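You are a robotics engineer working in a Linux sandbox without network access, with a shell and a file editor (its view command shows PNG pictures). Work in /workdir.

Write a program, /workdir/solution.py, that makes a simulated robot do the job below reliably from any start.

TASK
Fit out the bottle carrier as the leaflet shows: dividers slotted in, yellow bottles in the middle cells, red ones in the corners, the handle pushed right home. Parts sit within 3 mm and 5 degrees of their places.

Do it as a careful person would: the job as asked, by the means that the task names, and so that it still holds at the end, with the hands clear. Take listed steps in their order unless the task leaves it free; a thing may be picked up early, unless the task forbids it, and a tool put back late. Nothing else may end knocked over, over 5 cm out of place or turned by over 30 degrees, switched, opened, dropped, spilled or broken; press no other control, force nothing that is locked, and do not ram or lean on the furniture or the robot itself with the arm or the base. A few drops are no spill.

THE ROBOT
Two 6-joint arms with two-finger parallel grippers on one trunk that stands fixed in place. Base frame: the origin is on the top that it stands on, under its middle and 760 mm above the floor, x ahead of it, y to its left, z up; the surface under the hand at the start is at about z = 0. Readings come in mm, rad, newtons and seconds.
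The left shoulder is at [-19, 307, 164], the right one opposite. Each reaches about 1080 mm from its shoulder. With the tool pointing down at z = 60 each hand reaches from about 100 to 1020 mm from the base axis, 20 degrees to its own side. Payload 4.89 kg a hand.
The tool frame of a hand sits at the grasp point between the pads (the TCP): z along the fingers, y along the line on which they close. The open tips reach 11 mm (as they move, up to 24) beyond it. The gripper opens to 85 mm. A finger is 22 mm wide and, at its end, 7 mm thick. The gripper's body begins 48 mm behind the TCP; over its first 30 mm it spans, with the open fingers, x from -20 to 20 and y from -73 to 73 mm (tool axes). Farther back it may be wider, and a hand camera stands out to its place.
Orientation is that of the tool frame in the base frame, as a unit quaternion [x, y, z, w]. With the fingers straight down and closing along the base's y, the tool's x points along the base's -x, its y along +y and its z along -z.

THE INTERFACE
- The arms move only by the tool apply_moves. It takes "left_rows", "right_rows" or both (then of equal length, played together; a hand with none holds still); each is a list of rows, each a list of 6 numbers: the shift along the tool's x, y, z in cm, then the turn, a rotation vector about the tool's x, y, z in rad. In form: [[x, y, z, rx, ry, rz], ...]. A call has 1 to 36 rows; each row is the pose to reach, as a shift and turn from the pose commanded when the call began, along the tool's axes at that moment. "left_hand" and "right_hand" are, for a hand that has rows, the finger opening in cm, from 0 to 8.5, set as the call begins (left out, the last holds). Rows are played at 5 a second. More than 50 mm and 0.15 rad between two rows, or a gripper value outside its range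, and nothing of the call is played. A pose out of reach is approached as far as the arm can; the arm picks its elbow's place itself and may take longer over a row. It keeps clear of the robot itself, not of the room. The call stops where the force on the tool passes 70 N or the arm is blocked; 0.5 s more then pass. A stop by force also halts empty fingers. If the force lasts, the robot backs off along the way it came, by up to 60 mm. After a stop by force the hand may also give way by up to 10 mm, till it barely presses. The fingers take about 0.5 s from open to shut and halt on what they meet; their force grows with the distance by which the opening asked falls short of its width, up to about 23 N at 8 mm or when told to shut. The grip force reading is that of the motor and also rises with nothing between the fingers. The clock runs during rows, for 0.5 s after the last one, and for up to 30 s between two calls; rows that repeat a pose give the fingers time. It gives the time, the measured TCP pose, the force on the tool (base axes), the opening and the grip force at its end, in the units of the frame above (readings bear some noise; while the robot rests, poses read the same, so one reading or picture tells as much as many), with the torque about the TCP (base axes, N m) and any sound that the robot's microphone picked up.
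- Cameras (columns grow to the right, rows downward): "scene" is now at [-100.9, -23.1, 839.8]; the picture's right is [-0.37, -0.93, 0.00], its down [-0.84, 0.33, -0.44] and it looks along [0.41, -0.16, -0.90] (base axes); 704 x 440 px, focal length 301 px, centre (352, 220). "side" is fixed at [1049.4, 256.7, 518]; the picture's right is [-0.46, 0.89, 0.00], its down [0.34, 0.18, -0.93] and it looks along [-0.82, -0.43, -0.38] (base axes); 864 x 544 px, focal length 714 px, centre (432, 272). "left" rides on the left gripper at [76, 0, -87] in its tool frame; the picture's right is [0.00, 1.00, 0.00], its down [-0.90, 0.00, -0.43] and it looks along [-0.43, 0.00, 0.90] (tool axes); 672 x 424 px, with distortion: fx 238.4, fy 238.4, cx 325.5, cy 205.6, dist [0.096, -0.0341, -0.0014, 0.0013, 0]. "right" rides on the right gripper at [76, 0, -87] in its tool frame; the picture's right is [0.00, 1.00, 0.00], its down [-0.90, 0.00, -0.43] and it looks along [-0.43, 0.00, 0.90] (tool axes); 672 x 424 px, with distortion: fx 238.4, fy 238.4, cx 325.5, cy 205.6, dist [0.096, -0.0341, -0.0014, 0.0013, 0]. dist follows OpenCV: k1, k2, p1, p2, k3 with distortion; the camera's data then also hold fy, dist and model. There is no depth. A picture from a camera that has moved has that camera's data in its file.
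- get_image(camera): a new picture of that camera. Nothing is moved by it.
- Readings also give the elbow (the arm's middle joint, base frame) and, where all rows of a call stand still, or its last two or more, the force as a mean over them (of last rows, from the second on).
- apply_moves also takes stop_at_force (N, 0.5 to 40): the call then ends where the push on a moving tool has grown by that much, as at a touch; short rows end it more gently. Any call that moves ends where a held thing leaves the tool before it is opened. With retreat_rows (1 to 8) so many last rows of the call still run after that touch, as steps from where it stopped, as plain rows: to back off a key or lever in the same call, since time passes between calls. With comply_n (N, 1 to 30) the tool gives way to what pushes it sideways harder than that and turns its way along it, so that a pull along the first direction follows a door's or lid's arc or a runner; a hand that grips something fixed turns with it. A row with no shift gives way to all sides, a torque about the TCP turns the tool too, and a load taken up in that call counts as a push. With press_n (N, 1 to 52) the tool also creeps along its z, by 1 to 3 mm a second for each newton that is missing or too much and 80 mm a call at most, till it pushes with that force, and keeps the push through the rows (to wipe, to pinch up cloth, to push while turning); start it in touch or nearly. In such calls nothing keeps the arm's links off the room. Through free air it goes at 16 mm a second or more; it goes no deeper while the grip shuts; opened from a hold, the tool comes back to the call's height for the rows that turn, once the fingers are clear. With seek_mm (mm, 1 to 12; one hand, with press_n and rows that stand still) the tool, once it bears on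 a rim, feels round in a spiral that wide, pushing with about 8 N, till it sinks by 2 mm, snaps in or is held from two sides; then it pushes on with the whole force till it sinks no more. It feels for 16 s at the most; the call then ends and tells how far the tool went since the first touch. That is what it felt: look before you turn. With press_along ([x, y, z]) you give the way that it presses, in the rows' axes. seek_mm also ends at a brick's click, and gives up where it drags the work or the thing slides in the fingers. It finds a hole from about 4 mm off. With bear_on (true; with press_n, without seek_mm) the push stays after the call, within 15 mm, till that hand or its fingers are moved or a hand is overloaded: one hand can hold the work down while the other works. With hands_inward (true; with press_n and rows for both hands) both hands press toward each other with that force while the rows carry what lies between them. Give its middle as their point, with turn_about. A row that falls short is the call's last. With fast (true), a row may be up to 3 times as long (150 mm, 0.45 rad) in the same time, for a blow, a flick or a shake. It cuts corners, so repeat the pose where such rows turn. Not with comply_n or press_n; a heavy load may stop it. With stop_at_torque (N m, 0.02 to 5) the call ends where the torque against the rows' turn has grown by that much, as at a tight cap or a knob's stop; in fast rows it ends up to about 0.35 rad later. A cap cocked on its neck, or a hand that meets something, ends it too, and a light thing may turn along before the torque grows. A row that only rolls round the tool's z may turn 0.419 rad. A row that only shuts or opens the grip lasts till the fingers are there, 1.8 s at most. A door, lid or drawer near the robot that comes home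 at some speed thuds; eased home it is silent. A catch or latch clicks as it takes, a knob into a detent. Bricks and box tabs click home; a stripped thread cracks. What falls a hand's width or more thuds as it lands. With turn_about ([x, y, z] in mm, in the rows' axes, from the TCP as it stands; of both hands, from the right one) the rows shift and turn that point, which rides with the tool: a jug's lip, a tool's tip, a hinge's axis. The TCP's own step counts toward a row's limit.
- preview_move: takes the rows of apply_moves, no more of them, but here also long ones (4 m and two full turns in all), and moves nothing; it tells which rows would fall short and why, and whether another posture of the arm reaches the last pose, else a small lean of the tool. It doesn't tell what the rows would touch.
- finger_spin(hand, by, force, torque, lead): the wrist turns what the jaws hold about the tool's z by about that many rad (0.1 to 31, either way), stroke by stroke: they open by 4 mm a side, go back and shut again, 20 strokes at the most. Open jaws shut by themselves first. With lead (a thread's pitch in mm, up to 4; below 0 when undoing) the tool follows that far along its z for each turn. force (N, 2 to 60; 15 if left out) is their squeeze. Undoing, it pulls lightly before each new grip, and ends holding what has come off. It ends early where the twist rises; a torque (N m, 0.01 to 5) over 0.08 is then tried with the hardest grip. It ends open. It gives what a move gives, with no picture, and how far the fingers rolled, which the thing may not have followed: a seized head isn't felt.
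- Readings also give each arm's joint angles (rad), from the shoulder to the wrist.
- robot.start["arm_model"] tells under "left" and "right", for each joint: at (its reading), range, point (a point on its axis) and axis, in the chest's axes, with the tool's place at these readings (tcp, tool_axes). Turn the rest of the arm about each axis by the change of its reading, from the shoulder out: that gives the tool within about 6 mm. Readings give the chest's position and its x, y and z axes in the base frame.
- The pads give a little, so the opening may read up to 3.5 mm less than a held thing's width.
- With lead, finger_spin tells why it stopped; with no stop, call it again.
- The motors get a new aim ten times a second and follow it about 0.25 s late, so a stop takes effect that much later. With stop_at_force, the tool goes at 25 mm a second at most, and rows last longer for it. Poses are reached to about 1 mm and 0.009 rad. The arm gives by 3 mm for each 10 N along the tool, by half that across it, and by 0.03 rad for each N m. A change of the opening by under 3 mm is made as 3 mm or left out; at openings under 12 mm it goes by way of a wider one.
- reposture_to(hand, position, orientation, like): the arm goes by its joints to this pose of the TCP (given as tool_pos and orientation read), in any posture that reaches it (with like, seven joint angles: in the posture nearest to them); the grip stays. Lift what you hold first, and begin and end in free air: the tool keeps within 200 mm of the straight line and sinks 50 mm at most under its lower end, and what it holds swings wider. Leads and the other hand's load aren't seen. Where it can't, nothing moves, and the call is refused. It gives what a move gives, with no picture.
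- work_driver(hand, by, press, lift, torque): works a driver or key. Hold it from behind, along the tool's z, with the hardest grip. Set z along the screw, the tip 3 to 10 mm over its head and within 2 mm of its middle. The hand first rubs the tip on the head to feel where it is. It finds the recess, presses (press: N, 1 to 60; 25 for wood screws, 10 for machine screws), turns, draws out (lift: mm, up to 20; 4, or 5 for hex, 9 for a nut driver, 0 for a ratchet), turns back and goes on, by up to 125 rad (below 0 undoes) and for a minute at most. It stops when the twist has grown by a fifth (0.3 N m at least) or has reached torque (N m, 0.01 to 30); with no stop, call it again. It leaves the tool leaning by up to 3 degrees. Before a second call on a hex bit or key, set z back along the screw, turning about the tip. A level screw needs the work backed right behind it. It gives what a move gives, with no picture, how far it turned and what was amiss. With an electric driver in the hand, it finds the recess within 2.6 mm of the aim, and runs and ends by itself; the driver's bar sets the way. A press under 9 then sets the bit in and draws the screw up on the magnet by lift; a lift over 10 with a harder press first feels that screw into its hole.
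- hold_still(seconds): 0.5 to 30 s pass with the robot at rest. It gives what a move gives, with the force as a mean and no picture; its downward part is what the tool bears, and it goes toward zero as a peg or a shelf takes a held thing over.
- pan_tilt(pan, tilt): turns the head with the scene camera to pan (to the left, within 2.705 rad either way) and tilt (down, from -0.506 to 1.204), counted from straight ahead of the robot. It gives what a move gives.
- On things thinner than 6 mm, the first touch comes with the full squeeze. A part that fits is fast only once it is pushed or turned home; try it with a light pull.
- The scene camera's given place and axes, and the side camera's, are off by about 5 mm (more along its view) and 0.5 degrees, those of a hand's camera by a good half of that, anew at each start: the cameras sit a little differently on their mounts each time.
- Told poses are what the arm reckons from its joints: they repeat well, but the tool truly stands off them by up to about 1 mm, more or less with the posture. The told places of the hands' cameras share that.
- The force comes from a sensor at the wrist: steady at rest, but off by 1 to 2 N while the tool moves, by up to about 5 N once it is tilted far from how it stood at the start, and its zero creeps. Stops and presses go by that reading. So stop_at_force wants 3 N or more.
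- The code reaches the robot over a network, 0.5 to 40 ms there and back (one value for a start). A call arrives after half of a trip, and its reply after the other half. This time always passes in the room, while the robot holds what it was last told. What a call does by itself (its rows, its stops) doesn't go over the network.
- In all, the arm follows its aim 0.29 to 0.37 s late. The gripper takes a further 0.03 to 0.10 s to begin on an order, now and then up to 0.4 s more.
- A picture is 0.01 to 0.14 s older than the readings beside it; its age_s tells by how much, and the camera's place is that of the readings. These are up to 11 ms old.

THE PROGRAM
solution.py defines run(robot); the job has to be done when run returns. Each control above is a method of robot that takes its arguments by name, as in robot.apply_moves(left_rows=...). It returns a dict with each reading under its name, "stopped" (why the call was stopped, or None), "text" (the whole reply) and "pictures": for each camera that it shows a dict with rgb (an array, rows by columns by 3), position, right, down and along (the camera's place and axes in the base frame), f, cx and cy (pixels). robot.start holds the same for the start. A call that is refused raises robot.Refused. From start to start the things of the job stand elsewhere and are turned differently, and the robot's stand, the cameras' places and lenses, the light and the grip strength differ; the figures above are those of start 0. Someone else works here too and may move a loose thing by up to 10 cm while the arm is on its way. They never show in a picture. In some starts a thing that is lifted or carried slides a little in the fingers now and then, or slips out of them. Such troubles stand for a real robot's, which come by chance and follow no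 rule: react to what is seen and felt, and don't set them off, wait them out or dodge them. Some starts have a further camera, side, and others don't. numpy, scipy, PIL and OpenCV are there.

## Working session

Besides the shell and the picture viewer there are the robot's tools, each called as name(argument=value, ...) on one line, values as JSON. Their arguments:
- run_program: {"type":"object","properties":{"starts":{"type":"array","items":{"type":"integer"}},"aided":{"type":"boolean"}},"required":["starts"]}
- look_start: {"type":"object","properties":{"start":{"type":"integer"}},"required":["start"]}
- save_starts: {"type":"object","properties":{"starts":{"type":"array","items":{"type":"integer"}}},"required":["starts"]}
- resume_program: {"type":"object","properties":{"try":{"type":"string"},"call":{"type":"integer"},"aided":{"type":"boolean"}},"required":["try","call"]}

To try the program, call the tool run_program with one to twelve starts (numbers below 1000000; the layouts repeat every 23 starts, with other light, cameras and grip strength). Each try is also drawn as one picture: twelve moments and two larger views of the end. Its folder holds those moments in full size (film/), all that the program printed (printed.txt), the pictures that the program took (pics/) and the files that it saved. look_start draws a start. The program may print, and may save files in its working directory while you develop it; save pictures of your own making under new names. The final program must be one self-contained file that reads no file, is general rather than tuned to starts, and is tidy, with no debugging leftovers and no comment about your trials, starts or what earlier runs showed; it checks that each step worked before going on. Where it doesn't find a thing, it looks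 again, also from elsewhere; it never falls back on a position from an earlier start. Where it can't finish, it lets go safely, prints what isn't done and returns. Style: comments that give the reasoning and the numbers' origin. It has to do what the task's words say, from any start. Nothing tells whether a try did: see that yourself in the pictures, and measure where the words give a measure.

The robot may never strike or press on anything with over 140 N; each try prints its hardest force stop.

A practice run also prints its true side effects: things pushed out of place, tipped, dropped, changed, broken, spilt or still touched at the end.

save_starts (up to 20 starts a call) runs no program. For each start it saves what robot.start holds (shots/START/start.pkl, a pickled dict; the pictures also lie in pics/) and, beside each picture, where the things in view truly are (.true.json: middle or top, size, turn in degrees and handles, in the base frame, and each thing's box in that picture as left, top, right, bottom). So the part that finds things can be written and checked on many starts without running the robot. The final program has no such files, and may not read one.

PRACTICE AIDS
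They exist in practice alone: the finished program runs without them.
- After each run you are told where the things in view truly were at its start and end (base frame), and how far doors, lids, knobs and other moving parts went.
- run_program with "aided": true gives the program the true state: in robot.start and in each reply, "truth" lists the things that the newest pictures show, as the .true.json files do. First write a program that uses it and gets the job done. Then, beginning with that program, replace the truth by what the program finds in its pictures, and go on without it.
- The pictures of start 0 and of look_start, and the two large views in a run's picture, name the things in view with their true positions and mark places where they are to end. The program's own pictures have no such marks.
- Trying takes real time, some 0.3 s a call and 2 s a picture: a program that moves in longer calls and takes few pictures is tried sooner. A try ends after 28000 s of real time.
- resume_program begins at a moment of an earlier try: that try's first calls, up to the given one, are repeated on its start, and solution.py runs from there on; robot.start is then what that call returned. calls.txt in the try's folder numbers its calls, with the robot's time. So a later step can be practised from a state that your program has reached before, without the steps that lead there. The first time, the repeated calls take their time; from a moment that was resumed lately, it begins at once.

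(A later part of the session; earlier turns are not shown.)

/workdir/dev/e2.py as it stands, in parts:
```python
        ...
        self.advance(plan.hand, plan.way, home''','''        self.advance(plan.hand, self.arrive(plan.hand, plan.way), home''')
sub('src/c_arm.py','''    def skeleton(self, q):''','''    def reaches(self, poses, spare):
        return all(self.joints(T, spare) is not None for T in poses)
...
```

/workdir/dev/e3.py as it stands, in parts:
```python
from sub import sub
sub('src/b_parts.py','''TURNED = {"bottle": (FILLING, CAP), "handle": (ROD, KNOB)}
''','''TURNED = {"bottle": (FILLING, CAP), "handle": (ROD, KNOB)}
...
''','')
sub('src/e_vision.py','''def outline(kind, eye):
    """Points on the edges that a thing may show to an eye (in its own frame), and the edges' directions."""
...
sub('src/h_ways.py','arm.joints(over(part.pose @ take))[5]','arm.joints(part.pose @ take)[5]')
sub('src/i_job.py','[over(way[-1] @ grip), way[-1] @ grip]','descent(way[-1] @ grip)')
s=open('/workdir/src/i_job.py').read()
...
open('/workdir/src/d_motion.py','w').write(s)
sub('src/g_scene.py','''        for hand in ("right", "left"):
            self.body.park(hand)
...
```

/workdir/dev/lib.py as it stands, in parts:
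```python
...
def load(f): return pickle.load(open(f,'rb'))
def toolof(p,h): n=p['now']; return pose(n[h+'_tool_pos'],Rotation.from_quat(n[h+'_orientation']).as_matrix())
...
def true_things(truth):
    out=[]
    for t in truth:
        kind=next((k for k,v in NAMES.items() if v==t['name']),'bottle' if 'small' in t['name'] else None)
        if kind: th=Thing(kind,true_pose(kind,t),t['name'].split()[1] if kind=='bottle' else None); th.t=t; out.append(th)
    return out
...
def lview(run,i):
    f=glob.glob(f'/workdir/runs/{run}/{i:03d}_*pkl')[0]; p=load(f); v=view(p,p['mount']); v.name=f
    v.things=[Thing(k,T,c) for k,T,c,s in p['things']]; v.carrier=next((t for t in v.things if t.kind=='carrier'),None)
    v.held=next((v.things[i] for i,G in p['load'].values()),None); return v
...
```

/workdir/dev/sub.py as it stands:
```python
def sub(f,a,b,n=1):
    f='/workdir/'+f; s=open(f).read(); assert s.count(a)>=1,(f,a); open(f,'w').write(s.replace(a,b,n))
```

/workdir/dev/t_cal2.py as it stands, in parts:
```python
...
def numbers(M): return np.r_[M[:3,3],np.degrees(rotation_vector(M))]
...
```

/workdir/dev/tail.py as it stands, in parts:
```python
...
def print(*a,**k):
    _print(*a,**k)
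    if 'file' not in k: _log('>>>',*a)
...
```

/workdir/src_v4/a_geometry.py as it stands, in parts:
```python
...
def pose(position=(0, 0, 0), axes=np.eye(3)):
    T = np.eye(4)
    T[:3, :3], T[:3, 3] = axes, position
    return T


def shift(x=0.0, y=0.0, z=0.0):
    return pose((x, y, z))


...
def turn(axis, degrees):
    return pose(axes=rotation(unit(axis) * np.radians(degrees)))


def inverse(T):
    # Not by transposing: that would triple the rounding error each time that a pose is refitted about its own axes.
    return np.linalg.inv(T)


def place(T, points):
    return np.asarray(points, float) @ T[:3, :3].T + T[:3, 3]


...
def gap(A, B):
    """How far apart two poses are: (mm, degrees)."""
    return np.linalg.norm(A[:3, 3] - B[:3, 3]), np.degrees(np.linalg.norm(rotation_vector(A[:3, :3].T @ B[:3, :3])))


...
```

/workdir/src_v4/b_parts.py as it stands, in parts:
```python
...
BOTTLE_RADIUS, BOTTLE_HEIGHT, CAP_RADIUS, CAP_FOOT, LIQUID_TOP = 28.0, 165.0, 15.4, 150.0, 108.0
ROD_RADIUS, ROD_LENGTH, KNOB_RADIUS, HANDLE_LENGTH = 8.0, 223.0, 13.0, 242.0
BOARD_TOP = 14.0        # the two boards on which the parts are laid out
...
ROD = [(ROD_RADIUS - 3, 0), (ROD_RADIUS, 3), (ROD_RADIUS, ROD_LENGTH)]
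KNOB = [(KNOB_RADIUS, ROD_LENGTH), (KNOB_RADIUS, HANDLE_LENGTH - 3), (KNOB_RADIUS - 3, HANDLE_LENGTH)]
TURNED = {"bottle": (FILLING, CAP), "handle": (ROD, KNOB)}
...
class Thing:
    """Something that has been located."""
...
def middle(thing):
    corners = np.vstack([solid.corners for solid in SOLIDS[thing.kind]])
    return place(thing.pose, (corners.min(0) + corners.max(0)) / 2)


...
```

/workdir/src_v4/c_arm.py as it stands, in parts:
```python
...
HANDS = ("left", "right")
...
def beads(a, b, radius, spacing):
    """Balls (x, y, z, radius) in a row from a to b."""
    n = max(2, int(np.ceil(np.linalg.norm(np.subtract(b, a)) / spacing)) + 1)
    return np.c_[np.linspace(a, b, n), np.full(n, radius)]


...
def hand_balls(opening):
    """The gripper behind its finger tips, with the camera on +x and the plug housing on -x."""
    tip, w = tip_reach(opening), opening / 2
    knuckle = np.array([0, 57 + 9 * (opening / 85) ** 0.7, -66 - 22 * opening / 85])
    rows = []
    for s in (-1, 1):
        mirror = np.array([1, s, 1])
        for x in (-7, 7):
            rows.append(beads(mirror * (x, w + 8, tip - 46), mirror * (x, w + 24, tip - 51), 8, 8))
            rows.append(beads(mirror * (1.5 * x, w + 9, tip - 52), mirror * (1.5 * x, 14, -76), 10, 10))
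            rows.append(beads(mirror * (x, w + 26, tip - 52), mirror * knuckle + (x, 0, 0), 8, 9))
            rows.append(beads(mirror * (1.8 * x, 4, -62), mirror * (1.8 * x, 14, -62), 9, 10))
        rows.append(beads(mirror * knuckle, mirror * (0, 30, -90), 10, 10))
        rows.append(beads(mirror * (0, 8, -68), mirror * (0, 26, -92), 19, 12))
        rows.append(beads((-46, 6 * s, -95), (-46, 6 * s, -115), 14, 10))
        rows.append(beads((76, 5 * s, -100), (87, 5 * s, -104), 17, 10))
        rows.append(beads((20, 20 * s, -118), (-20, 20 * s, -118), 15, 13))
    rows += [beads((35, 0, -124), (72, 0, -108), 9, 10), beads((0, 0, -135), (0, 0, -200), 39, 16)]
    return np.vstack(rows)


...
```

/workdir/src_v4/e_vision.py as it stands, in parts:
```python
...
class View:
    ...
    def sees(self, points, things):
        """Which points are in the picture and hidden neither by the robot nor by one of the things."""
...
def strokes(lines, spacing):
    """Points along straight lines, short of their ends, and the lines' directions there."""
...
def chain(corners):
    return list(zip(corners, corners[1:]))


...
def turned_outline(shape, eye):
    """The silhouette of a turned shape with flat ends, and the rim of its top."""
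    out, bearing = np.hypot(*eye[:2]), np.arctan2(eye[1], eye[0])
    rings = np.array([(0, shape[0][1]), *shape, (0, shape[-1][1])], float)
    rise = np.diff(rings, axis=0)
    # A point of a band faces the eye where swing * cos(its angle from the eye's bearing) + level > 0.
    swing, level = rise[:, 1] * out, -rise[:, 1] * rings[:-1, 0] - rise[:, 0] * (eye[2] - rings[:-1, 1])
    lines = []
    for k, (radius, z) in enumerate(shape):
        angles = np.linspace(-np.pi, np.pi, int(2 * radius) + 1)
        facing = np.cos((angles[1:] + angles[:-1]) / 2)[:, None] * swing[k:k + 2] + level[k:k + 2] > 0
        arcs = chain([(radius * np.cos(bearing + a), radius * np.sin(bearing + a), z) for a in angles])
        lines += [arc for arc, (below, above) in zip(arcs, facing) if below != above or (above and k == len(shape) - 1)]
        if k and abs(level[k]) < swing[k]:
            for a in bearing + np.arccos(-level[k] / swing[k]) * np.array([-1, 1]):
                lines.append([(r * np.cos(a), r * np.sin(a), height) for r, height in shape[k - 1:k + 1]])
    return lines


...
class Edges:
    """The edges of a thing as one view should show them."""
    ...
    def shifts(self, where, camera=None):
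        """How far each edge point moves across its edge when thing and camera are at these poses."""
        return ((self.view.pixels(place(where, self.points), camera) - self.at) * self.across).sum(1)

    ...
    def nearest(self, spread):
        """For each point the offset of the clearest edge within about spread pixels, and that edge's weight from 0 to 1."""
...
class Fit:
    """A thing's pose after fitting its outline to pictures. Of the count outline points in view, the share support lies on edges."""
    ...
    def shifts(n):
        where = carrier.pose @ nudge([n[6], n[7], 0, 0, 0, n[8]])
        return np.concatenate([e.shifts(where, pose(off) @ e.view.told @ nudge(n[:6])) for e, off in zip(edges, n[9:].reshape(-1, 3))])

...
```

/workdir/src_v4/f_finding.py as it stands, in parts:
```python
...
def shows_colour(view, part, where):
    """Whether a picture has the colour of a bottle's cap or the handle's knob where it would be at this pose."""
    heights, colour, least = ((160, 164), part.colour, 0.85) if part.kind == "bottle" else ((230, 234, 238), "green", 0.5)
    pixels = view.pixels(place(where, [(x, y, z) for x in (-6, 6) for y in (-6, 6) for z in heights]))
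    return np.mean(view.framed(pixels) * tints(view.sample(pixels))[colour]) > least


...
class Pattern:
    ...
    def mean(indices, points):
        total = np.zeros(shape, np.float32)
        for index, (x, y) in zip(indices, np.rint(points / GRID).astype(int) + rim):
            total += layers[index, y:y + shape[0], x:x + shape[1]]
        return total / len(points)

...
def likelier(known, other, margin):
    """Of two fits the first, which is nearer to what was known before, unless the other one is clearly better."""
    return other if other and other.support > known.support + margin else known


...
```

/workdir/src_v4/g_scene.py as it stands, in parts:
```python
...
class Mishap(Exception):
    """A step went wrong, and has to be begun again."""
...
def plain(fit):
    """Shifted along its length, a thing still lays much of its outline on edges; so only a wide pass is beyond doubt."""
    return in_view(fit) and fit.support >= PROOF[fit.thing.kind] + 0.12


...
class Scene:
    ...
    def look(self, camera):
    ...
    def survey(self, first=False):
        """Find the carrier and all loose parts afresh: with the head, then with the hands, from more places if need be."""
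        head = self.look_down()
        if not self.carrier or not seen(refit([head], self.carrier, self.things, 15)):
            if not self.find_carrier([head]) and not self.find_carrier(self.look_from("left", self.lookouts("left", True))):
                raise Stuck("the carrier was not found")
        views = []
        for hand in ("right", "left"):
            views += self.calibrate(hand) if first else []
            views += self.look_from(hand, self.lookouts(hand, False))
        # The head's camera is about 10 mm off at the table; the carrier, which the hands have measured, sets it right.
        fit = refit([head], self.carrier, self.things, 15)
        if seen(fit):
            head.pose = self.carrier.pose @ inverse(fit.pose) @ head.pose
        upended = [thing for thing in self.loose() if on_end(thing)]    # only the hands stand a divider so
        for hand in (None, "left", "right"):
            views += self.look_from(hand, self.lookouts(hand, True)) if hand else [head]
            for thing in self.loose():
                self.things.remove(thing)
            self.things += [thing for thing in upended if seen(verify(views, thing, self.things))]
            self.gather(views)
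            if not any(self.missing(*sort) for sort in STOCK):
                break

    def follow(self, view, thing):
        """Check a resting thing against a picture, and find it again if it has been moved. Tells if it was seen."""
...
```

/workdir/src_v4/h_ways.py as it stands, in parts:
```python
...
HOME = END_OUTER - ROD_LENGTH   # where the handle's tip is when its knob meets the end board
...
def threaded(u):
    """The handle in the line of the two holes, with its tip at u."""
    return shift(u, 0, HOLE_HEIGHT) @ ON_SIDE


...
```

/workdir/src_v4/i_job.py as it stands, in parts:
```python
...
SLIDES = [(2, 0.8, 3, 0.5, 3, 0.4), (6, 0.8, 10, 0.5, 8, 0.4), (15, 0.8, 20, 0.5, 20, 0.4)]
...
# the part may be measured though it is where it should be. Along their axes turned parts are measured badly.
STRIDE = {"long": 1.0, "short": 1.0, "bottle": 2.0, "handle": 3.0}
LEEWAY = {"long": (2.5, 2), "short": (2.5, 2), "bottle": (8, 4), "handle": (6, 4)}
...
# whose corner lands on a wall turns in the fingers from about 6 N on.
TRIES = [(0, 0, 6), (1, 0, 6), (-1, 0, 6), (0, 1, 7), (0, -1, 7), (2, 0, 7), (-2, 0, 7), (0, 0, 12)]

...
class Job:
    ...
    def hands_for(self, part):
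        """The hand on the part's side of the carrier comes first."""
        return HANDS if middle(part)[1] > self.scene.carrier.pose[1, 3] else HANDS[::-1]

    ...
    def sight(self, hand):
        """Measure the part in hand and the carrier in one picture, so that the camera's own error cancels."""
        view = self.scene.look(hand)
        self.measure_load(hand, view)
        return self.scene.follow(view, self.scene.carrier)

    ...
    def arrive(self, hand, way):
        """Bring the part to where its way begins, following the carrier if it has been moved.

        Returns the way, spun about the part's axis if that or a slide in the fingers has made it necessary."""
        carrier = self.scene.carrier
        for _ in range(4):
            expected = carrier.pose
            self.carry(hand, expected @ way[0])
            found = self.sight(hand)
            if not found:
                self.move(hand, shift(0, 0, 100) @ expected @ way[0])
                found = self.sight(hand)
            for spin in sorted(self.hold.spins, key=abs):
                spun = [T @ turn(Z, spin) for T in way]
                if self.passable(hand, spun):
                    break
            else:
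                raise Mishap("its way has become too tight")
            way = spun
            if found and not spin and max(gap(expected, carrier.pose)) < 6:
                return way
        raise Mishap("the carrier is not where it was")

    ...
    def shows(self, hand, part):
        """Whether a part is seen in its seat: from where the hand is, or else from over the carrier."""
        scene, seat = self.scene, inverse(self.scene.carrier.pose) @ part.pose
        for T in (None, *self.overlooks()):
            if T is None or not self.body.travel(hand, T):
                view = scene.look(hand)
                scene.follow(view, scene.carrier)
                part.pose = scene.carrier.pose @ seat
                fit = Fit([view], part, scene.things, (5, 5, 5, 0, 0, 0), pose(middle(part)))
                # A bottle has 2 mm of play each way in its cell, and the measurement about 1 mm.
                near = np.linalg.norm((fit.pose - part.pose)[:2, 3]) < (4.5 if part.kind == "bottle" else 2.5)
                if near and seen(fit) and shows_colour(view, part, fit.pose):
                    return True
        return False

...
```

View /workdir/dev/m.png

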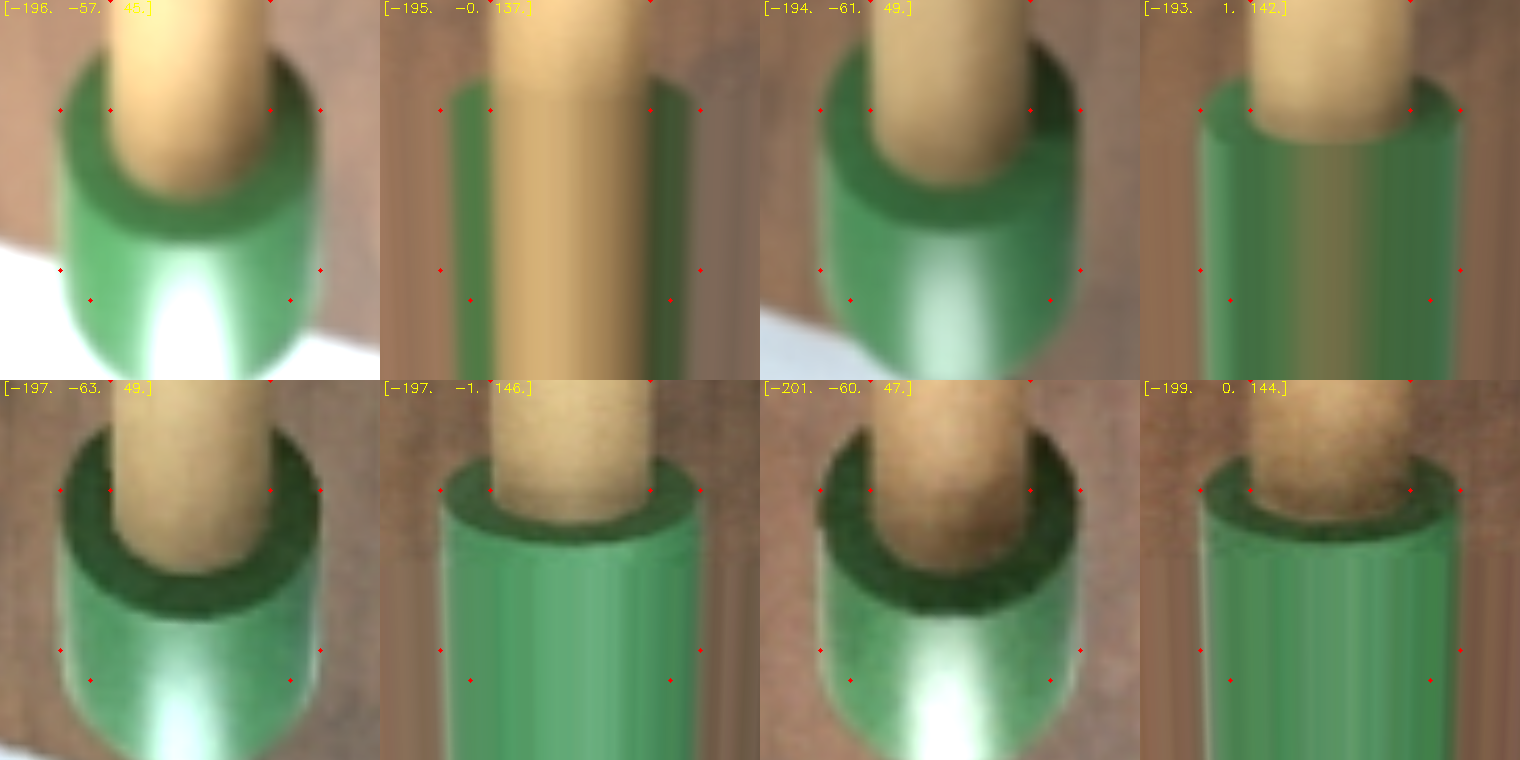

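```bash
cd /workdir/dev; cat > t_k.py <<'E'
from lib import *
import lib
V=[]
for run in sorted(glob.glob('/workdir/runs/036*')):
    run=os.path.basename(run)
    for f in sorted(glob.glob(f'/workdir/runs/{run}/*.pkl')):
        if not any(k in f for k in('review','survey','calibrate')): continue
        p=load(f)
        if p['camera']=='scene' or not p['truth']: continue
        ts=[t for t in true_things(p['truth']) if t.kind=='handle']
        if not ts or ts[0].pose[2,3]>40: continue
        if 'calibrate' in f or 'survey' in f and int(os.path.basename(f)[:3])<6: continue
        v=lview(run,int(os.path.basename(f)[:3])); tr=ts[0]
        ends=place(tr.pose,[(0,0,-3),(0,0,245),(0,0,225)])
        oth=[t for t in v.things if t.kind!='handle']
        if v.sees(ends,oth).all() and np.linalg.norm(ends[1]-v.pose[:3,3])<420:
            V.append((v,tr,oth)); v.rgb=v.rgb
    if len(V)>60: break
print(len(V))
rows=[]
for v,tr,oth in V:
    ft=Fit([v],tr,oth,(1.5,3,3,1,0,0)); e=Edges(v,Thing('handle',ft.pose),oth); o,w=e.nearest(1.5)
    # offset along the handle's axis that each point asks for
    sl=e.shifts(ft.pose@shift(0,0,1)); eye=place(inverse(ft.pose),v.pose[:3,3])
    def part(m):
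        m=m&(np.abs(sl)>0.35*np.abs(sl).max())&(w>0.3)
        return np.median(o[m]/sl[m]) if m.sum()>1 else np.nan
    z=e.points[:,2]; r=np.hypot(*e.points[:,:2].T)
    rows.append([eye[2],np.hypot(*eye[:2]),part(z<4),part((abs(z-ROD_LENGTH)<.1)&(r<9)),part((abs(z-ROD_LENGTH)<.1)&(r>9)),part((z>230)&(z<241.9)),part(z>241.9),(np.array(middle(Thing('handle',ft.pose)))-middle(tr))@tr.pose[:3,2]])
rows=np.array(rows); print('eye z, out, tip, junction, face rim, chamfer, end, axial err'); print(rows[np.argsort(rows[:,0])])
E
python t_k.py
```

```text
39
eye z, out, tip, junction, face rim, chamfer, end, axial err
[[100.7  331.83  -0.24   1.19   1.47   0.57   0.16   0.43]
 [101.1  339.15  -0.19   0.7    4.48  -1.09  -0.59  -0.19]
 [101.48 339.57   0.08   0.48   2.79   0.69  -0.44   0.13]
 [102.47 330.38  -0.04   0.9   -0.41   0.13  -0.14   0.28]
 [102.8  339.2   -0.18   0.41   2.75  -0.4   -0.28  -0.48]
 [106.11 333.37  -0.     0.28   2.52   0.39  -0.14   0.07]
 [107.97 259.08  -0.39   1.     1.38  -0.28   0.11   1.12]
 [108.3  355.9   -0.08   1.17  -0.29  -0.74   0.23   0.9 ]
 [108.39 264.59  -0.45   0.49   0.83  -1.32  -0.35  -0.19]
 [108.45 358.14  -0.05   0.47   2.25  -1.36  -0.14  -0.01]
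 [108.97 361.69  -0.52   0.19   0.71  -1.44  -0.09  -0.58]
 [108.99 262.02  -0.05   0.99   0.96  -0.86  -0.19  -0.11]
 [109.58 261.95  -0.44   0.78   1.03  -0.71  -0.17   0.52]
 [109.91 363.39   0.03   0.44   0.77  -1.52  -0.22   0.18]
 [109.98 358.89  -0.56   0.41   0.28  -0.44   0.11   0.4 ]
 [110.04 266.97   0.01   0.95   1.14  -1.14  -0.18  -0.11]
 [110.25 357.09  -0.74   0.22   0.99  -1.3    0.11   0.21]
 [110.28 261.03  -1.31   0.82   0.97  -0.64  -0.13   0.13]
 [110.85 257.64  -0.42   0.98   0.79  -0.6   -0.05   0.1 ]
 [111.85 268.6   -0.06   0.54   1.08  -1.14  -0.64  -0.15]
 [111.98 354.83  -0.17   0.37  -0.1   -1.21  -0.21  -0.53]
 [112.04 364.4    0.02   0.49   0.99  -1.23  -0.24  -0.36]
 [115.57 354.65  -0.16   0.41   0.65  -0.44  -0.     0.22]
 [197.68 356.17  -1.02   0.65   1.01  -0.83   0.37   1.37]
 [198.44 362.09  -0.83   1.06   1.1    1.79  -0.3    0.12]
 [198.59 264.95  -0.58   0.6    0.91  -0.55  -0.46   0.04]
 [198.64 260.8   -2.02  -0.01   0.1   -1.71   0.81   1.11]
 [198.67 260.06  -0.68   1.35   1.64   0.24  -0.     1.01]
 [198.73 262.32  -1.07  -0.37   0.38  -1.47   0.64   1.27]
 [199.41 359.24   0.     0.94   1.34  -0.17  -0.43   0.27]
 [199.54 258.01  -0.83   0.21   0.86  -1.11  -0.91   0.81]
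 [199.68 267.82  -1.22   0.34  -0.01  -1.31   1.04   1.06]
 [199.69 364.97  -0.61   0.59   0.7   -1.27  -0.17   0.49]
 [199.73 358.96  -1.24   0.6    1.26  -1.25  -0.01   0.93]
 [199.75 354.81  -0.78   0.87   1.47  -1.29  -0.3    0.22]
 [199.83 356.29  -1.07   0.62   1.21   1.56  -0.28   0.22]
 [200.23 262.31  -1.21   0.39   1.19  -0.27   0.06   0.64]
 [200.93 267.81  -0.76   0.71  -0.02  -1.5    1.21   1.09]
 [201.91 365.86  -0.27   1.36   1.81  -0.03  -0.42   0.25]]
```

```bash
cd /workdir; python - <<'E'
import sys; sys.path.insert(0,'dev')
from sub import sub
sub('src/b_parts.py','8.0, 223.0, 13.0, 242.0','8.0, 224.0, 13.0, 242.0')
sub('src/b_parts.py','(KNOB_RADIUS, HANDLE_LENGTH - 3), (KNOB_RADIUS - 3, HANDLE_LENGTH)]','(KNOB_RADIUS, HANDLE_LENGTH - 4), (KNOB_RADIUS - 4, HANDLE_LENGTH)]')
E
cd dev; cat > t_hh.py <<'E'
from lib import *
import lib
RUNS='022_start4 022_start5 022_start8 030_start59 030_start64 031_start69 031_start73 031_start76 031_start83 031_start88 031_start90 036_start100 036_start101 036_start121 036_start153 036_start75 036_start84'.split()
D=[]
for run in RUNS:
    L=[]
    for f in sorted(glob.glob(f'/workdir/runs/{run}/*sight.pkl')):
        p=load(f)
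        if not p.get('load'): continue
        (h,(i,G)),=p['load'].items()
        if p['things'][i][0]=='handle' and G[2,3]>100: L.append((f,h,G,p))
    L=L[:3]; G0=L[0][2]
    cs=np.mean([place(inverse(toolof(p,h)),[t for t in p['truth'] if 'handle' in t['name']][0]['centre']) for f,h,G,p in L],0)
    P=inverse(G0); P=pose(cs-place(P,(0,0,121)))@P      # true pose in the tool frame
    for f,h,G,p in L: D.append((run,lview(run,int(os.path.basename(f)[:3])),toolof(p,h),P,inverse(G0)))
o0=outline
RING=strokes(chain([(13*np.cos(a),13*np.sin(a),ROD_LENGTH) for a in np.linspace(0,2*np.pi,27)]),4.0)
def ring(thing,eye):
    a=o0(thing,eye); return np.vstack([a[0],RING[0]]),np.vstack([a[1],RING[1]])
def measure(v,tool,P,along,margin):
    part=Thing('handle',tool@P); S=np.array(SLIDES,float)
    if along: S[:,0]=along
    fit=partial(Fit,[v],part,[t for t in v.things if t is not v.held],pivot=tool@shift(0,0,8))
    best=likelier(fit(S[0],search=False),fit(S[1]),margin)
    if not plain(best): best=likelier(best,fit(S[2]),margin+.03)
    return best
rng=np.random.default_rng(0)
SL=[(0,0),(0,3),(3,0),(4.4,4),(2,1.5),(7,3),(1,1),(2,6)]
for nm,along,margin,rg,shrink in [('base',0,.05,0,0),('along',1.5,.05,0,0),('ring',1.5,.05,1,4),('ring.12',1.5,.12,1,4),('ring6',1.5,.08,1,6)][int(sys.argv[1])::2]:
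    lib.outline=ring if rg else o0
    E=[]; sup=[]
    for run,v,tool,P,P0 in D:
        b0=v.blockers; v.blockers=b0-(0,0,0,1)*np.where(b0[:,3:]>7.5,shrink,0)
        row=[]
        for s,th in SL:
            c=place(P0,(0,0,160)); start=pose(c)@turn(Y,th)@pose(-c)@shift(0,0,-s)@P0
            f=measure(v,tool,start,along,margin); row.append((f.pose-tool@P)[2,3])
            if not s and not th: sup.append((f.support,f.count))
        E.append(row); v.blockers=b0
    E=np.array(E); print(nm,'sup',np.mean(sup,0),np.min(sup,0),'\n mean',E.mean(0),'\n sd  ',E.std(0),'\n max ',np.abs(E).max(0),'\n >3.5',(np.abs(E)>3.5).sum(0),'of',len(E),flush=True)
E
(python t_hh.py 0 > f1.txt 2>&1 &  python t_hh.py 1 > f2.txt 2>&1; wait); cat f1.txt f2.txt
```

```text
base sup [  0.72 102.  ] [ 0.55 92.  ] 
 mean [0.32 1.96 2.24 3.92 2.74 3.47 1.97 3.18] 
 sd   [1.55 2.11 2.94 5.56 1.92 4.95 1.68 4.24] 
 max  [ 9.21 10.04 11.8  22.6   8.78 22.61  9.66 23.26] 
 >3.5 [ 1  9 10 14 11 14  7 14] of 51
ring sup [  0.74 134.37] [  0.59 128.  ] 
 mean [0.17 1.61 1.54 2.18 2.44 2.54 1.84 2.31] 
 sd   [1.42 1.78 2.39 3.09 1.83 3.81 1.34 3.41] 
 max  [ 8.43  7.69 11.7  13.49  8.38 21.77  6.36 21.25] 
 >3.5 [1 5 7 7 9 9 6 7] of 51
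ring6 sup [  0.74 134.47] [  0.59 128.  ] 
 mean [0.17 1.86 1.58 3.35 2.9  2.1  1.84 2.19] 
 sd   [1.42 1.91 2.37 4.87 1.98 2.7  1.35 2.79] 
 max  [ 8.43  7.69 11.7  17.93  8.38 12.57  6.36 15.09] 
 >3.5 [ 1  8  7 11 14  8  6  7] of 51
along sup [  0.72 101.98] [ 0.55 92.  ] 
 mean [0.3  1.81 2.1  3.95 2.78 3.58 2.03 3.32] 
 sd   [1.56 2.17 2.65 5.68 1.93 5.14 1.67 4.62] 
 max  [ 9.21 10.06 11.79 22.91  8.81 23.22  9.7  23.27] 
 >3.5 [ 1  8 10 14 12 15  7 14] of 51
ring.12 sup [  0.74 134.37] [  0.59 128.  ] 
 mean [0.04 2.04 1.7  6.31 3.28 2.72 1.84 2.35] 
 sd   [0.84 1.87 2.43 6.08 1.93 3.82 1.34 3.41] 
 max  [ 2.46  7.69 11.7  17.93  8.38 16.72  6.36 18.33] 
 >3.5 [ 0 10  8 24 18 10  6  7] of 51
```

```bash
cd /workdir; python - <<'E'
import sys; sys.path.insert(0,'dev')
from sub import sub
sub('src/c_arm.py','beads(mirror * (1.5 * x, w + 9, tip - 52), mirror * (1.5 * x, 14, -76), 10, 10)','beads(mirror * (1.5 * x, w + 12, tip - 52), mirror * (1.5 * x, 16, -76), 10, 10)')
sub('src/e_vision.py','"""The silhouette of a turned shape with flat ends, and the rim of its top."""','"""The silhouette of a turned shape with flat ends, and the whole rim of an end that faces the eye."""')
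sub('src/e_vision.py','if below != above or (above and k == len(shape) - 1)]','if below != above or (above and k in (0, len(shape) - 1))]')
E
cd dev; sed -i "s/^for nm,along,margin,rg,shrink in .*/for nm,along,margin,rg,shrink in [('new',0,.05,0,0),('along',1.5,.05,0,0),('m.08',0,.08,0,0),('m.03',0,.03,0,0)][int(sys.argv[1])::2]:/" t_hh.py; (python t_hh.py 0 > f1.txt 2>&1 &  python t_hh.py 1 > f2.txt 2>&1; wait); cat f1.txt f2.txt; cat t_prof.py; cat t_fall.py | head -40
```

```text
new sup [  0.74 122.22] [  0.57 109.  ] 
 mean [0.2  1.78 1.52 2.55 2.42 2.59 1.79 2.21] 
 sd   [1.44 1.79 2.34 3.41 1.84 3.8  1.31 2.58] 
 max  [ 8.56  8.35 11.1  13.38  8.36 22.15  6.41 12.11] 
 >3.5 [ 1  6  7  9  9 10  5  7] of 51
m.08 sup [  0.74 122.22] [  0.57 109.  ] 
 mean [0.2  2.1  1.61 3.93 2.94 2.86 1.86 2.21] 
 sd   [1.44 1.94 2.31 5.14 1.92 4.21 1.36 2.58] 
 max  [ 8.56  8.35 11.1  17.8   8.36 22.15  6.41 12.11] 
 >3.5 [ 1 10  7 13 13 11  6  7] of 51
along sup [  0.74 122.18] [  0.57 109.  ] 
 mean [0.17 1.56 1.47 2.29 2.47 2.07 1.85 2.31] 
 sd   [1.44 1.72 2.37 3.6  1.66 2.72 1.36 3.58] 
 max  [ 8.46  7.97 11.71 17.9   8.36 12.59  6.41 22.83] 
 >3.5 [1 5 6 7 8 8 6 6] of 51
m.03 sup [  0.74 122.25] [  0.57 109.  ] 
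 mean [0.19 1.61 1.42 2.51 2.14 2.59 1.71 2.21] 
 sd   [1.44 1.79 2.35 3.89 1.83 3.8  1.55 2.58] 
 max  [ 8.56  8.35 11.1  22.29  8.36 22.15  8.95 12.11] 
 >3.5 [ 1  6  6  8  6 10  5  7] of 51
import lib
from lib import *
import random
random.seed(1)
data={'lying':[],'standing':[],'held':[]}
runs=[r for r in sorted(os.listdir('/workdir/runs')) if r[:3] in('031','030','022','023','028')]
for run in runs:
    fs=sorted(glob.glob(f'/workdir/runs/{run}/*.pkl'))
    for f in fs[:90]:
        tag=os.path.basename(f)[4:-4]
        if tag not in('review','sight','survey','set_down'): continue
        p=load(f)
        if not p['truth'] or 'things' not in p: continue
        if max(np.abs(T[:3,:3]@T[:3,:3].T-np.eye(3)).max() for k,T,c,s in p['things'])>1e-3: continue
        th=[Thing(k,T,c) for k,T,c,s in p['things']]; held=[i for i,G in p['load'].values()]
        for i,t in enumerate(th):
            if t.kind!='bottle' or p['things'][i][3]: continue
            tr=[x for x in p['truth'] if x['name']==f'small {t.colour} bottle']
            if not tr: continue
            tr=min(tr,key=lambda x:np.linalg.norm(middle(t)-x['centre']))
            if np.linalg.norm(middle(t)-tr['centre'])>12 or np.linalg.norm(middle(t)-p['position'])>480: continue
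            k='held' if i in held else 'standing' if upright(t) else 'lying'
            if k=='standing' and (tag!='review' or np.linalg.norm(middle(t)-p['position'])>380): continue
            if k=='held' and (tag!='sight' or middle(t)[2]<150): continue
            data[k].append((f,i,tr))
print({k:len(v) for k,v in data.items()})
profiles={'now':FILLING,
 'a':[(25,4),(27,6),(27,86),(24,97),(19.4,108)],
 'b':[(25.5,4.5),(26.4,5.5),(26.4,85),(24,96),(19.4,108.5)],
 'e':[(26,4),(28,7),(28,86),(24,97),(19.4,108)],
 'f':[(26,4),(27.5,7),(27.5,86),(24,97),(19.4,108.5)],
 'g':[(25.8,4),(26.8,10),(26.8,85),(24,97),(19.4,108.5)]}
res={}; OP={nm:[lathe([(.94*r,z) for r,z in s]) for s in (p,CAP)] for nm,p in profiles.items()}
for k,items in data.items():
    random.shuffle(items)
    for f,i,tr in items[:{'standing':300,'held':130,'lying':70}[k]]:
        p=load(f); v=view(p,p['mount']); th=[Thing(kk,T,c) for kk,T,c,s in p['things']]; t=th[i]
        t.pose=pose(tr['centre']-middle(t))@t.pose
        for nm,prof in profiles.items():
            TURNED['bottle']=(prof,CAP); OPAQUE['bottle']=OP[nm]
            if k=='held':
                h=list(p['load'])[0]; fit=Fit([v],t,th,SLIDES[1],toolof(p,h)@shift(0,0,8))
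            else:
                vert=np.arange(3)==np.argmax(np.abs(t.pose[2,:3])); turnable=np.array([1,1,0])
                hh,tt=(15,25) if k=='lying' else (1.5,0)
                fit=Fit([v],t,th,np.r_[np.where(vert,hh,8),np.where(vert,4.7,tt)*turnable],pose(middle(t),t.pose[:3,:3]))
            if fit.count>=25: res.setdefault((k,nm),[]).append([fit.support,*(middle(Thing('bottle',fit.pose))-tr['centre']),abs(angle_between(fit.pose[:3,2],Z)-tr['tilt'])])
for (k,nm),r in res.items():
    r=np.array(r); print(k,nm,len(r),'sup mean/p10/min',r[:,0].mean().round(2),np.percentile(r[:,0],10).round(2),r[:,0].min().round(2),'xy rms/max',np.sqrt((r[:,1:3]**2).sum(1).mean()).round(2),np.hypot(r[:,1],r[:,2]).max().round(1),'z',r[:,3].mean().round(2),r[:,3].std().round(2),'tilt',r[:,4].mean().round(2))
from fakerun import *
rng=np.random.default_rng(int(sys.argv[1]))
for k in range(int(sys.argv[2])):
    n=int(rng.choice([0,8,12,3])); f=Fake(n); job=Job(f); job.scene.survey(first=True); b=job.body; C=job.scene.carrier.pose
    kind=['long','short'][int(rng.random()<.65)]
    if kind=='short':
        t=[t for t in b.things if t.kind=='long'][0]; t.pose=C@STEPS[0][2]; job.scene.seats[t]=STEPS[0][2]
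        t=[t for t in b.things if t.kind=='short'][0]; t.pose=C@STEPS[1][2]; job.scene.seats[t]=STEPS[1][2]
    part=[t for t in job.scene.loose() if t.kind==kind][0]
    while True:
        x,y=rng.uniform(330,440),C[1,3]+rng.uniform(-70,110); yaw=(0 if kind=='short' else 90)+rng.normal()*20+180*rng.integers(2)
        part.pose=pose((x,y,3+14*(y>C[1,3]+150)))@turn(Z,yaw)@turn(X,-90)@shift(0,0,-SHEET_SIZE[kind][1]/2)
        if clearance(place_balls(part.pose,PART_BALLS[kind]),[t for t in b.things if t is not part])>5: break
    LOG.clear(); t=time.time(); t0=f.t
    try: job.put_in(kind,None,STEPS[0 if kind=='long' else 2][2]); r='ok'
    except (Mishap,Stuck) as e: r=str(e)
    print(n,kind,round(x),round(y-C[1,3]),round(yaw),*LOG,r,'cpu',round(time.time()-t),'t',round(f.t-t0),flush=True)
```

```bash
cd /workdir; python - <<'E'
import sys; sys.path.insert(0,'dev')
from sub import sub
sub('src/g_scene.py','''            head.pose = self.carrier.pose @ inverse(fit.pose) @ head.pose
''','''            head.pose = self.carrier.pose @ inverse(fit.pose) @ head.pose
            self.mounts["scene"] = inverse(head.told) @ head.pose
''')
sub('src/i_job.py','''        """The hand on the part's side of the carrier comes first."""
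        return HANDS if middle(part)[1] > self.scene.carrier.pose[1, 3] else HANDS[::-1]''',
'''        """The hand on the part's side of the carrier comes first. The handle goes in from the right, at the left arm's limit."""
        return HANDS if middle(part)[1] > self.scene.carrier.pose[1, 3] and part.kind != "handle" else HANDS[::-1]''')
sub('src/i_job.py','''            self.sight(hand)
            if max(gap(frame, carrier.pose)) > 15:
''','''            if stopped == "short":
                raise Mishap("its way has become too tight")
            # A touch may have pushed the carrier. From before the handle's hole only the head sees enough of it.
            if not self.sight(hand) and stopped and not self.scene.follow(self.scene.look("scene"), carrier):
                raise Mishap("the carrier is not where it was")
            if max(gap(frame, carrier.pose)) > 15:
''')
sub('src/i_job.py','TRIES = [(0, 0, 6), (1, 0, 6), (-1, 0, 6), (0, 1, 7), (0, -1, 7), (2, 0, 7), (-2, 0, 7), (0, 0, 12)]','TRIES = [(0, 0, 6), (-1, 0, 6), (1, 0, 6), (0, 1, 7), (0, -1, 7), (-2, 0, 7), (2, 0, 7), (0, 0, 12)]')
sub('src/i_job.py','"bottle": 2.0, "handle": 3.0}','"bottle": 2.0, "handle": 4.0}')
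sub('src/i_job.py','''                # A bottle has 2 mm of play each way in its cell, and the measurement about 1 mm.
                near = np.linalg.norm((fit.pose - part.pose)[:2, 3]) < (4.5 if part.kind == "bottle" else 2.5)''',
'''                # The task allows 3 mm. A bottle's cell keeps it within that, but it is measured about 1.5 mm worse.
                near = np.linalg.norm((fit.pose - part.pose)[:2, 3]) < (4.5 if part.kind == "bottle" else 3)''')
E
cd dev; cat > t_sh.py <<'E'
from lib import *
for run in sorted(glob.glob('/workdir/runs/03[016]*')):
    run=os.path.basename(run); out=[]
    for f in sorted(glob.glob(f'/workdir/runs/{run}/*shows.pkl'))[-3:]:
        v=lview(run,int(os.path.basename(f)[:3]))
        ts=[t for t in true_things(v.p['truth'] or []) if t.kind=='handle' and t.pose[2,3]>150]
        if not ts: continue
        part=Thing('handle',v.carrier.pose@threaded(HOME)); oth=[t for t in v.things if t.kind!='handle']
        fit=Fit([v],part,oth,(5,5,5,0,0,0),pose(middle(part)))
        if shows_colour(v,part,fit.pose): out.append(f"{os.path.basename(f)[:3]} s{fit.support:.2f} {fit.numbers.round(1)} true{(middle(ts[0])-middle(part)).round(1)}")
    print(run,*out)
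E
python t_sh.py; grep -n "not where it was" -B22 /workdir/runs/036_start121/log.txt | cut -c1-200
```

```text
030_start59
030_start64
031_start69 085 s0.82 [ 0.4 -0.6  0.4] true[-0.5 -0.4 -0.1]
031_start73 083 s0.84 [-0.5 -0.1 -0.3] true[0.3 0.  1.3]
031_start75
031_start76 082 s0.79 [ 0.6 -0.7 -1.2] true[ 1.4  0.7 -0.2] 083 s0.87 [ 0.3 -0.5  0. ] true[ 1.2 -0.   0.5]
031_start83 084 s0.76 [ 0.7 -0.4  1.4] true[ 1.1  0.6 -0.9] 085 s0.74 [ 0.7 -0.3 -0.3] true[ 0.8  0.1 -0.5]
031_start84
031_start88 090 s0.84 [-0.1 -0.7 -0.2] true[ 1.   0.2 -0.1]
031_start90 083 s0.85 [ 0.2 -0.6  0.1] true[0.1 0.7 0.9]
036_start100 091 s0.79 [-0.4 -0.1  0.4] true[ 0.3 -0.2  0.3]
036_start101 115 s0.82 [ 0.3 -0.1 -0.4] true[-0.6  0.  -0.1]
036_start107 105 s0.84 [-0.  -0.5 -0.1] true[ 0.2 -0.5  0.1]
036_start113 082 s0.87 [ 0.  -0.1 -0.2] true[0.6 0.3 0.6]
036_start121 092 s0.77 [-0.7 -1.7  0.6] true[-0.1 -0.2 -0.1] 093 s0.75 [-0.2 -0.4 -0.3] true[ 0.1 -0.2  0.2]
036_start153 088 s0.75 [ 0.2 -0.9  0.6] true[-0.4 -0.2  1.4]
036_start75 087 s0.82 [ 0.5 -0.3  0.2] true[-0.3 -0.1  0.3]
036_start84 108 s0.80 [ 0.  -1.3  0.2] true[1.5 0.3 1.3]
100-      fit carrier s0.75 n225 [-1.1, -0.1, -0.1, 0.0] sd[0.47, 0.07, 0.15, 0.06] ERR[-0.2, 0.4, 0.5] tilt 0/0.0 dyaw 0.1 fit
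101-  l t126.5 n8 f12 p[224.9, -117.1, 83.5] F[-1.0, 0.3, 0.9] M[-0.16, -0.12, 0.0] w6.0 leg<advance<_step 
102-  l t128.4 n6 f8.0 p[225.3, -117.0, 82.3] F[-0.8, -0.4, 1.5] M[-0.01, -0.11, 0.0] w6.0 leg<advance<_step stopped in row 6 (left hand): TOUCH
103-  l t130.0 n4 f p[225.3, -117.0, 82.2] F[-0.4, -0.3, 1.1] M[-0.02, -0.03, 0.02] w16.1 grip<release<_step 
104-  l t132.8 n11 f p[224.8, -117.1, 267.8] F[-0.1, 0.2, 0.1] M[-0.05, 0.01, 0.02] w16.1 rise<_step 
105-  l t135.1 n8 f p[224.5, -116.9, 268.0] F[0.8, -0.5, 0.3] M[0.06, 0.13, 0.0] w0.0 travel<press<press_down 
106-  l t142.6 n7 f12 p[224.9, -117.5, 106.7] F[0.2, 0.0, 1.2] M[-0.02, 0.05, 0.0] w0.0 press<press_down<settle stopped in row 7 (left hand): TOUCH
107-  l t145.2 n10 f p[224.7, -117.0, 267.3] F[0.0, 0.0, 0.0] M[0.0, 0.01, -0.01] w0.0 rise<press<press_down 
108-PRESSED -0.29999999999996874
109-SETTLED True
110-=== STEP ('short', None) [33.0, 0.0, 8.0]
111-CHOSE short [253.0, 172.0, 61.0] 5.5 ('left', [-25.0, 0.0, 97.0], 'lean', 25.0) cpu 27
112-CHOSE short [236.0, 168.0, 46.0] 5.5 ('left', [-25.0, 0.0, 97.0], 'lean', 25.0) cpu 27
113-  l t148.9 n12 f p[261.1, 166.6, 267.1] F[0.7, -1.2, 0.6] M[0.14, -0.01, -0.01] w34.8 travel<reach<take 
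114-PIC 018_review left review<reach<take cpu 27
115-      fit handle s0.94 n155 [0.1, 0.5, -0.1, 0.0] sd[0.44, 0.16, 0.28, 0.11] ERR[-0.7, -0.3, 0.3] tilt 90/90.0 fit
116-      fit handle s0.94 n155 [0.0, 0.6, -0.2, 0.0] sd[0.45, 0.17, 0.34, 0.11] ERR[-0.6, -0.2, 0.4] tilt 90/90.0 fit
117-      fit handle s0.94 n155 [0.2, 0.5, 0.3, 0.2, 0.8] sd[1.02, 0.26, 1.31, 0.48, 2.05] ERR[-0.7, -0.7, 0.3] tilt 90/90.8 fit
118-      fit short s0.83 n47 [0.4, 0.1, 0.0, 0.1] sd[0.21, 0.32, 0.47, 0.45] ERR[-0.6, -1.0, 0.7] tilt 0/0.0 dyaw 0.5 fit
119-      fit short s0.83 n47 [0.5, 0.2, 0.0, 0.2] sd[0.23, 0.43, 0.47, 0.54] ERR[-0.7, -1.1, 0.8] tilt 0/0.0 dyaw 0.6 fit
120-      fit short s0.06 n41 [-0.0, -0.0, 0.0, 0.0] sd[0.43, 0.49, 0.5, 0.82] ERR[-17.0, -5.2, -14.0] tilt 0/0.0 dyaw 0.5 fit
121-      fit short s0.60 n12 [0.2, -5.1, 0.0, 0.1] sd[1.03, 0.56, 0.5, 0.78] ERR[-17.0, -0.1, -14.0] tilt 0/0.0 dyaw 0.5 fit
122:>>> The short divider: it is not where it was. Looking again.
```

```bash
cd /workdir; sed -n 1,60p runs/036_start121/log.txt | grep -v "^  [lr] " | cut -c1-200; sed -n 122,160p runs/036_start121/log.txt | grep -v "^  [lr] " | cut -c1-160; cat dev/t_find.py
```

```text
PIC 001_look_down scene look_down<survey cpu 0
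      discover carrier 1 (0.86, 541, [224.7, -111.5, 109.8])
PIC 002_calibrate right calibrate<survey cpu 1
PIC 003_calibrate right calibrate<survey cpu 1
PIC 004_calibrate right calibrate<survey cpu 1
PIC 005_survey right survey cpu 2
PIC 006_survey right survey cpu 2
PIC 007_calibrate left calibrate<survey cpu 2
PIC 008_calibrate left calibrate<survey cpu 2
PIC 009_calibrate left calibrate<survey cpu 2
PIC 010_survey left survey cpu 3
PIC 011_survey left survey cpu 3
      fit carrier s0.86 n541 [-5.9, -0.2, -0.2, 0.2] sd[0.25, 0.28, 0.47, 0.17] ERR[-0.3, 5.5, -0.3] tilt 0/0.0 dyaw 0.3 fit
      discover bottle 11 (np.float64(0.82), 1032, [224.0, -320.1, 97.3])
      discover bottle 11 (np.float64(0.69), 722, [222.6, -496.8, 96.6])
      discover bottle 11 (np.float64(0.75), 991, [317.1, -408.7, 96.8])
      discover bottle 11 (np.float64(0.78), 793, [223.1, -407.7, 97.3])
      discover bottle 11 (np.float64(0.76), 602, [303.5, -495.3, 97.0])
      discover bottle 11 None
      discover handle 11 (np.float64(0.83), 1229, [147.8, 163.6, 31.5])
      discover long 11 (np.float64(0.75), 1686, [375.0, 159.5, 51.8])
      discover short 11 (np.float64(0.8), 1249, [249.7, 82.3, 61.4])
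      discover short 11 (np.float64(0.75), 1217, [252.0, 172.3, 61.3])
      discover bottle 11 None
      discover fallen bottle 11 (np.float64(0.81), 604, [436.5, -364.2, 28.0])
   KNOWN carrier None [224.9, -117.4, 109.8] 
   KNOWN bottle yellow [224.0, -320.1, 97.3] 
   KNOWN bottle red [222.6, -496.8, 96.6] 
   KNOWN bottle red [317.1, -408.7, 96.8] 
   KNOWN bottle red [223.1, -407.7, 97.3] 
   KNOWN bottle yellow [303.5, -495.3, 97.0] 
   KNOWN handle None [147.8, 163.6, 31.5] 
   KNOWN long None [375.0, 159.5, 51.8] 
   KNOWN short None [249.7, 82.3, 61.4] 
   KNOWN short None [252.0, 172.3, 61.3] 
   KNOWN bottle red [436.5, -364.2, 28.0] 
=== STEP ('long', None) [0.0, 0.0, 8.0]
CHOSE long [375.0, 160.0, 52.0] 7.5 ('left', [0.0, 0.0, 74.0], 'lean', 15.0) cpu 22
PIC 012_review left review<reach<take cpu 22
      fit short s0.74 n126 [-0.7, -0.2, -0.5, -0.1] sd[0.29, 0.25, 0.42, 0.29] ERR[0.4, -0.6, 0.9] tilt 0/0.0 dyaw 0.4 fit
      fit short s0.75 n125 [-1.2, -0.4, -0.1, -0.0] sd[0.36, 0.31, 0.48, 0.31] ERR[0.9, -0.3, 1.3] tilt 0/0.0 dyaw 0.4 fit
      fit short s0.79 n151 [-0.7, -0.0, -0.3, -0.1] sd[0.29, 0.14, 0.45, 0.17] ERR[-0.4, -0.7, 0.9] tilt 0/0.0 dyaw 0.4 fit
      fit short s0.78 n151 [-1.1, -0.1, -0.0, -0.1] sd[0.34, 0.15, 0.48, 0.17] ERR[0.1, -0.7, 1.2] tilt 0/0.0 dyaw 0.4 fit
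      fit long s0.77 n72 [-0.6, -0.4, 0.2, 0.1] sd[0.21, 0.25, 0.46, 0.26] ERR[-0.6, -0.1, 0.0] tilt 0/0.0 dyaw 0.5 fit
>>> The short divider: it is not where it was. Looking again.
PIC 019_look_down scene look_down<survey<_step cpu 27
      fit carrier s0.86 n541 [-6.3, -0.2, -0.2, 0.2] sd[0.24, 0.28, 0.47, 0.17]  fit
PIC 020_survey right survey<_step cpu 28
PIC 021_survey right survey<_step cpu 28
PIC 022_survey left survey<_step cpu 28
PIC 023_survey left survey<_step cpu 28
      fit carrier s0.86 n541 [-6.3, -0.2, -0.2, 0.2] sd[0.24, 0.28, 0.47, 0.17] ERR[-0.5, 6.1, 0.4] tilt 0/0.0 dyaw 0.3 fit
      discover bottle 5 (np.float64(0.76), 532, [222.5, -496.5, 96.6])
      discover bottle 5 (np.float64(0.8), 554, [223.9, -319.8, 96.9])
      discover bottle 5 (np.float64(0.77), 497, [317.2, -408.4, 96.6])
      discover bottle 5 (np.float64(0.77), 447, [303.5, -495.1, 96.7])
      discover bottle 5 (np.float64(0.82), 523, [223.0, -407.6, 96.8])
      discover bottle 5 None
      discover handle 5 (np.float64(0.82), 479, [147.9, 163.1, 31.3])
      discover short 5 (np.float64(0.7), 645, [252.6, 172.2, 60.6])
      discover short 5 (np.float64(0.77), 662, [250.2, 81.9, 60.2])
      discover bottle 5 None
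      discover fallen bottle 5 (np.float64(0.81), 448, [436.5, -363.7, 28.0])
   KNOWN carrier None [224.8, -117.2, 110.6] 
   KNOWN long None [224.8, -117.2, 46.1] seated
   KNOWN bottle red [222.5, -496.5, 96.6] 
   KNOWN bottle yellow [223.9, -319.8, 96.9] 
   KNOWN bottle red [317.2, -408.4, 96.6] 
   KNOWN bottle yellow [303.5, -495.1, 96.7] 
   KNOWN bottle red [223.0, -407.6, 96.8] 
   KNOWN handle None [147.9, 163.1, 31.3] 
   KNOWN short None [252.6, 172.2, 60.6] 
   KNOWN short None [250.2, 81.9, 60.2] 
   KNOWN bottle red [436.5, -363.7, 28.0] 
CHOSE short [253.0, 172.0, 61.0] 5.5 ('left', [-25.0, 0.0, 97.0], 'lean', 25.0) cpu 36
CHOSE short [250.0, 82.0, 60.0] 5.5 ('left', [-25.0, 0.0, 97.0], 'lean', 25.0) cpu 36
from lib import *
def mid(t): return middle(t)
for run in sys.argv[1:]:
    R=f'/workdir/runs/{run}/'; S=cview(run,1); T=[t for t in true_things(S.p['truth']) if t.kind!='carrier']; C=Thing('carrier',cal(run)['C']); T.append(C)
    def show(name,views,base,known,k):
        t=time.time(); cs=candidates(views,PATTERNS[name],base,known,k); t1=time.time()-t; out=[]
        for sc,th in cs:
            f=refit(views,th,known,8); th.pose=f.pose; d=min(np.linalg.norm(mid(th)-mid(o)) for o in T if o.kind==th.kind and o.colour==th.colour)
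            out.append(f"{'*' if d<12 else ''}{sc:.2f}/{f.support:.2f}/{d:.0f}")
        print(' ',name,len(views),f'{t1:.1f}s {time.time()-t-t1:.1f}s',*out)
    print(run); show('carrier',[S],0,[],4)
    f=refit([S],C,[],15); S.pose=C.pose@inverse(f.pose)@S.pose; S.__dict__.pop('votes',None)
    V=[cview(run,i) for i in range(2,11)]
    for views in([S],[S]+V):
        show('bottle',views,14,[C],9); show('long',views,14,[C],4); show('short',views,14,[C],5); show('handle',views,31,[C],3); show('fallen bottle',views,28,T,3)
```

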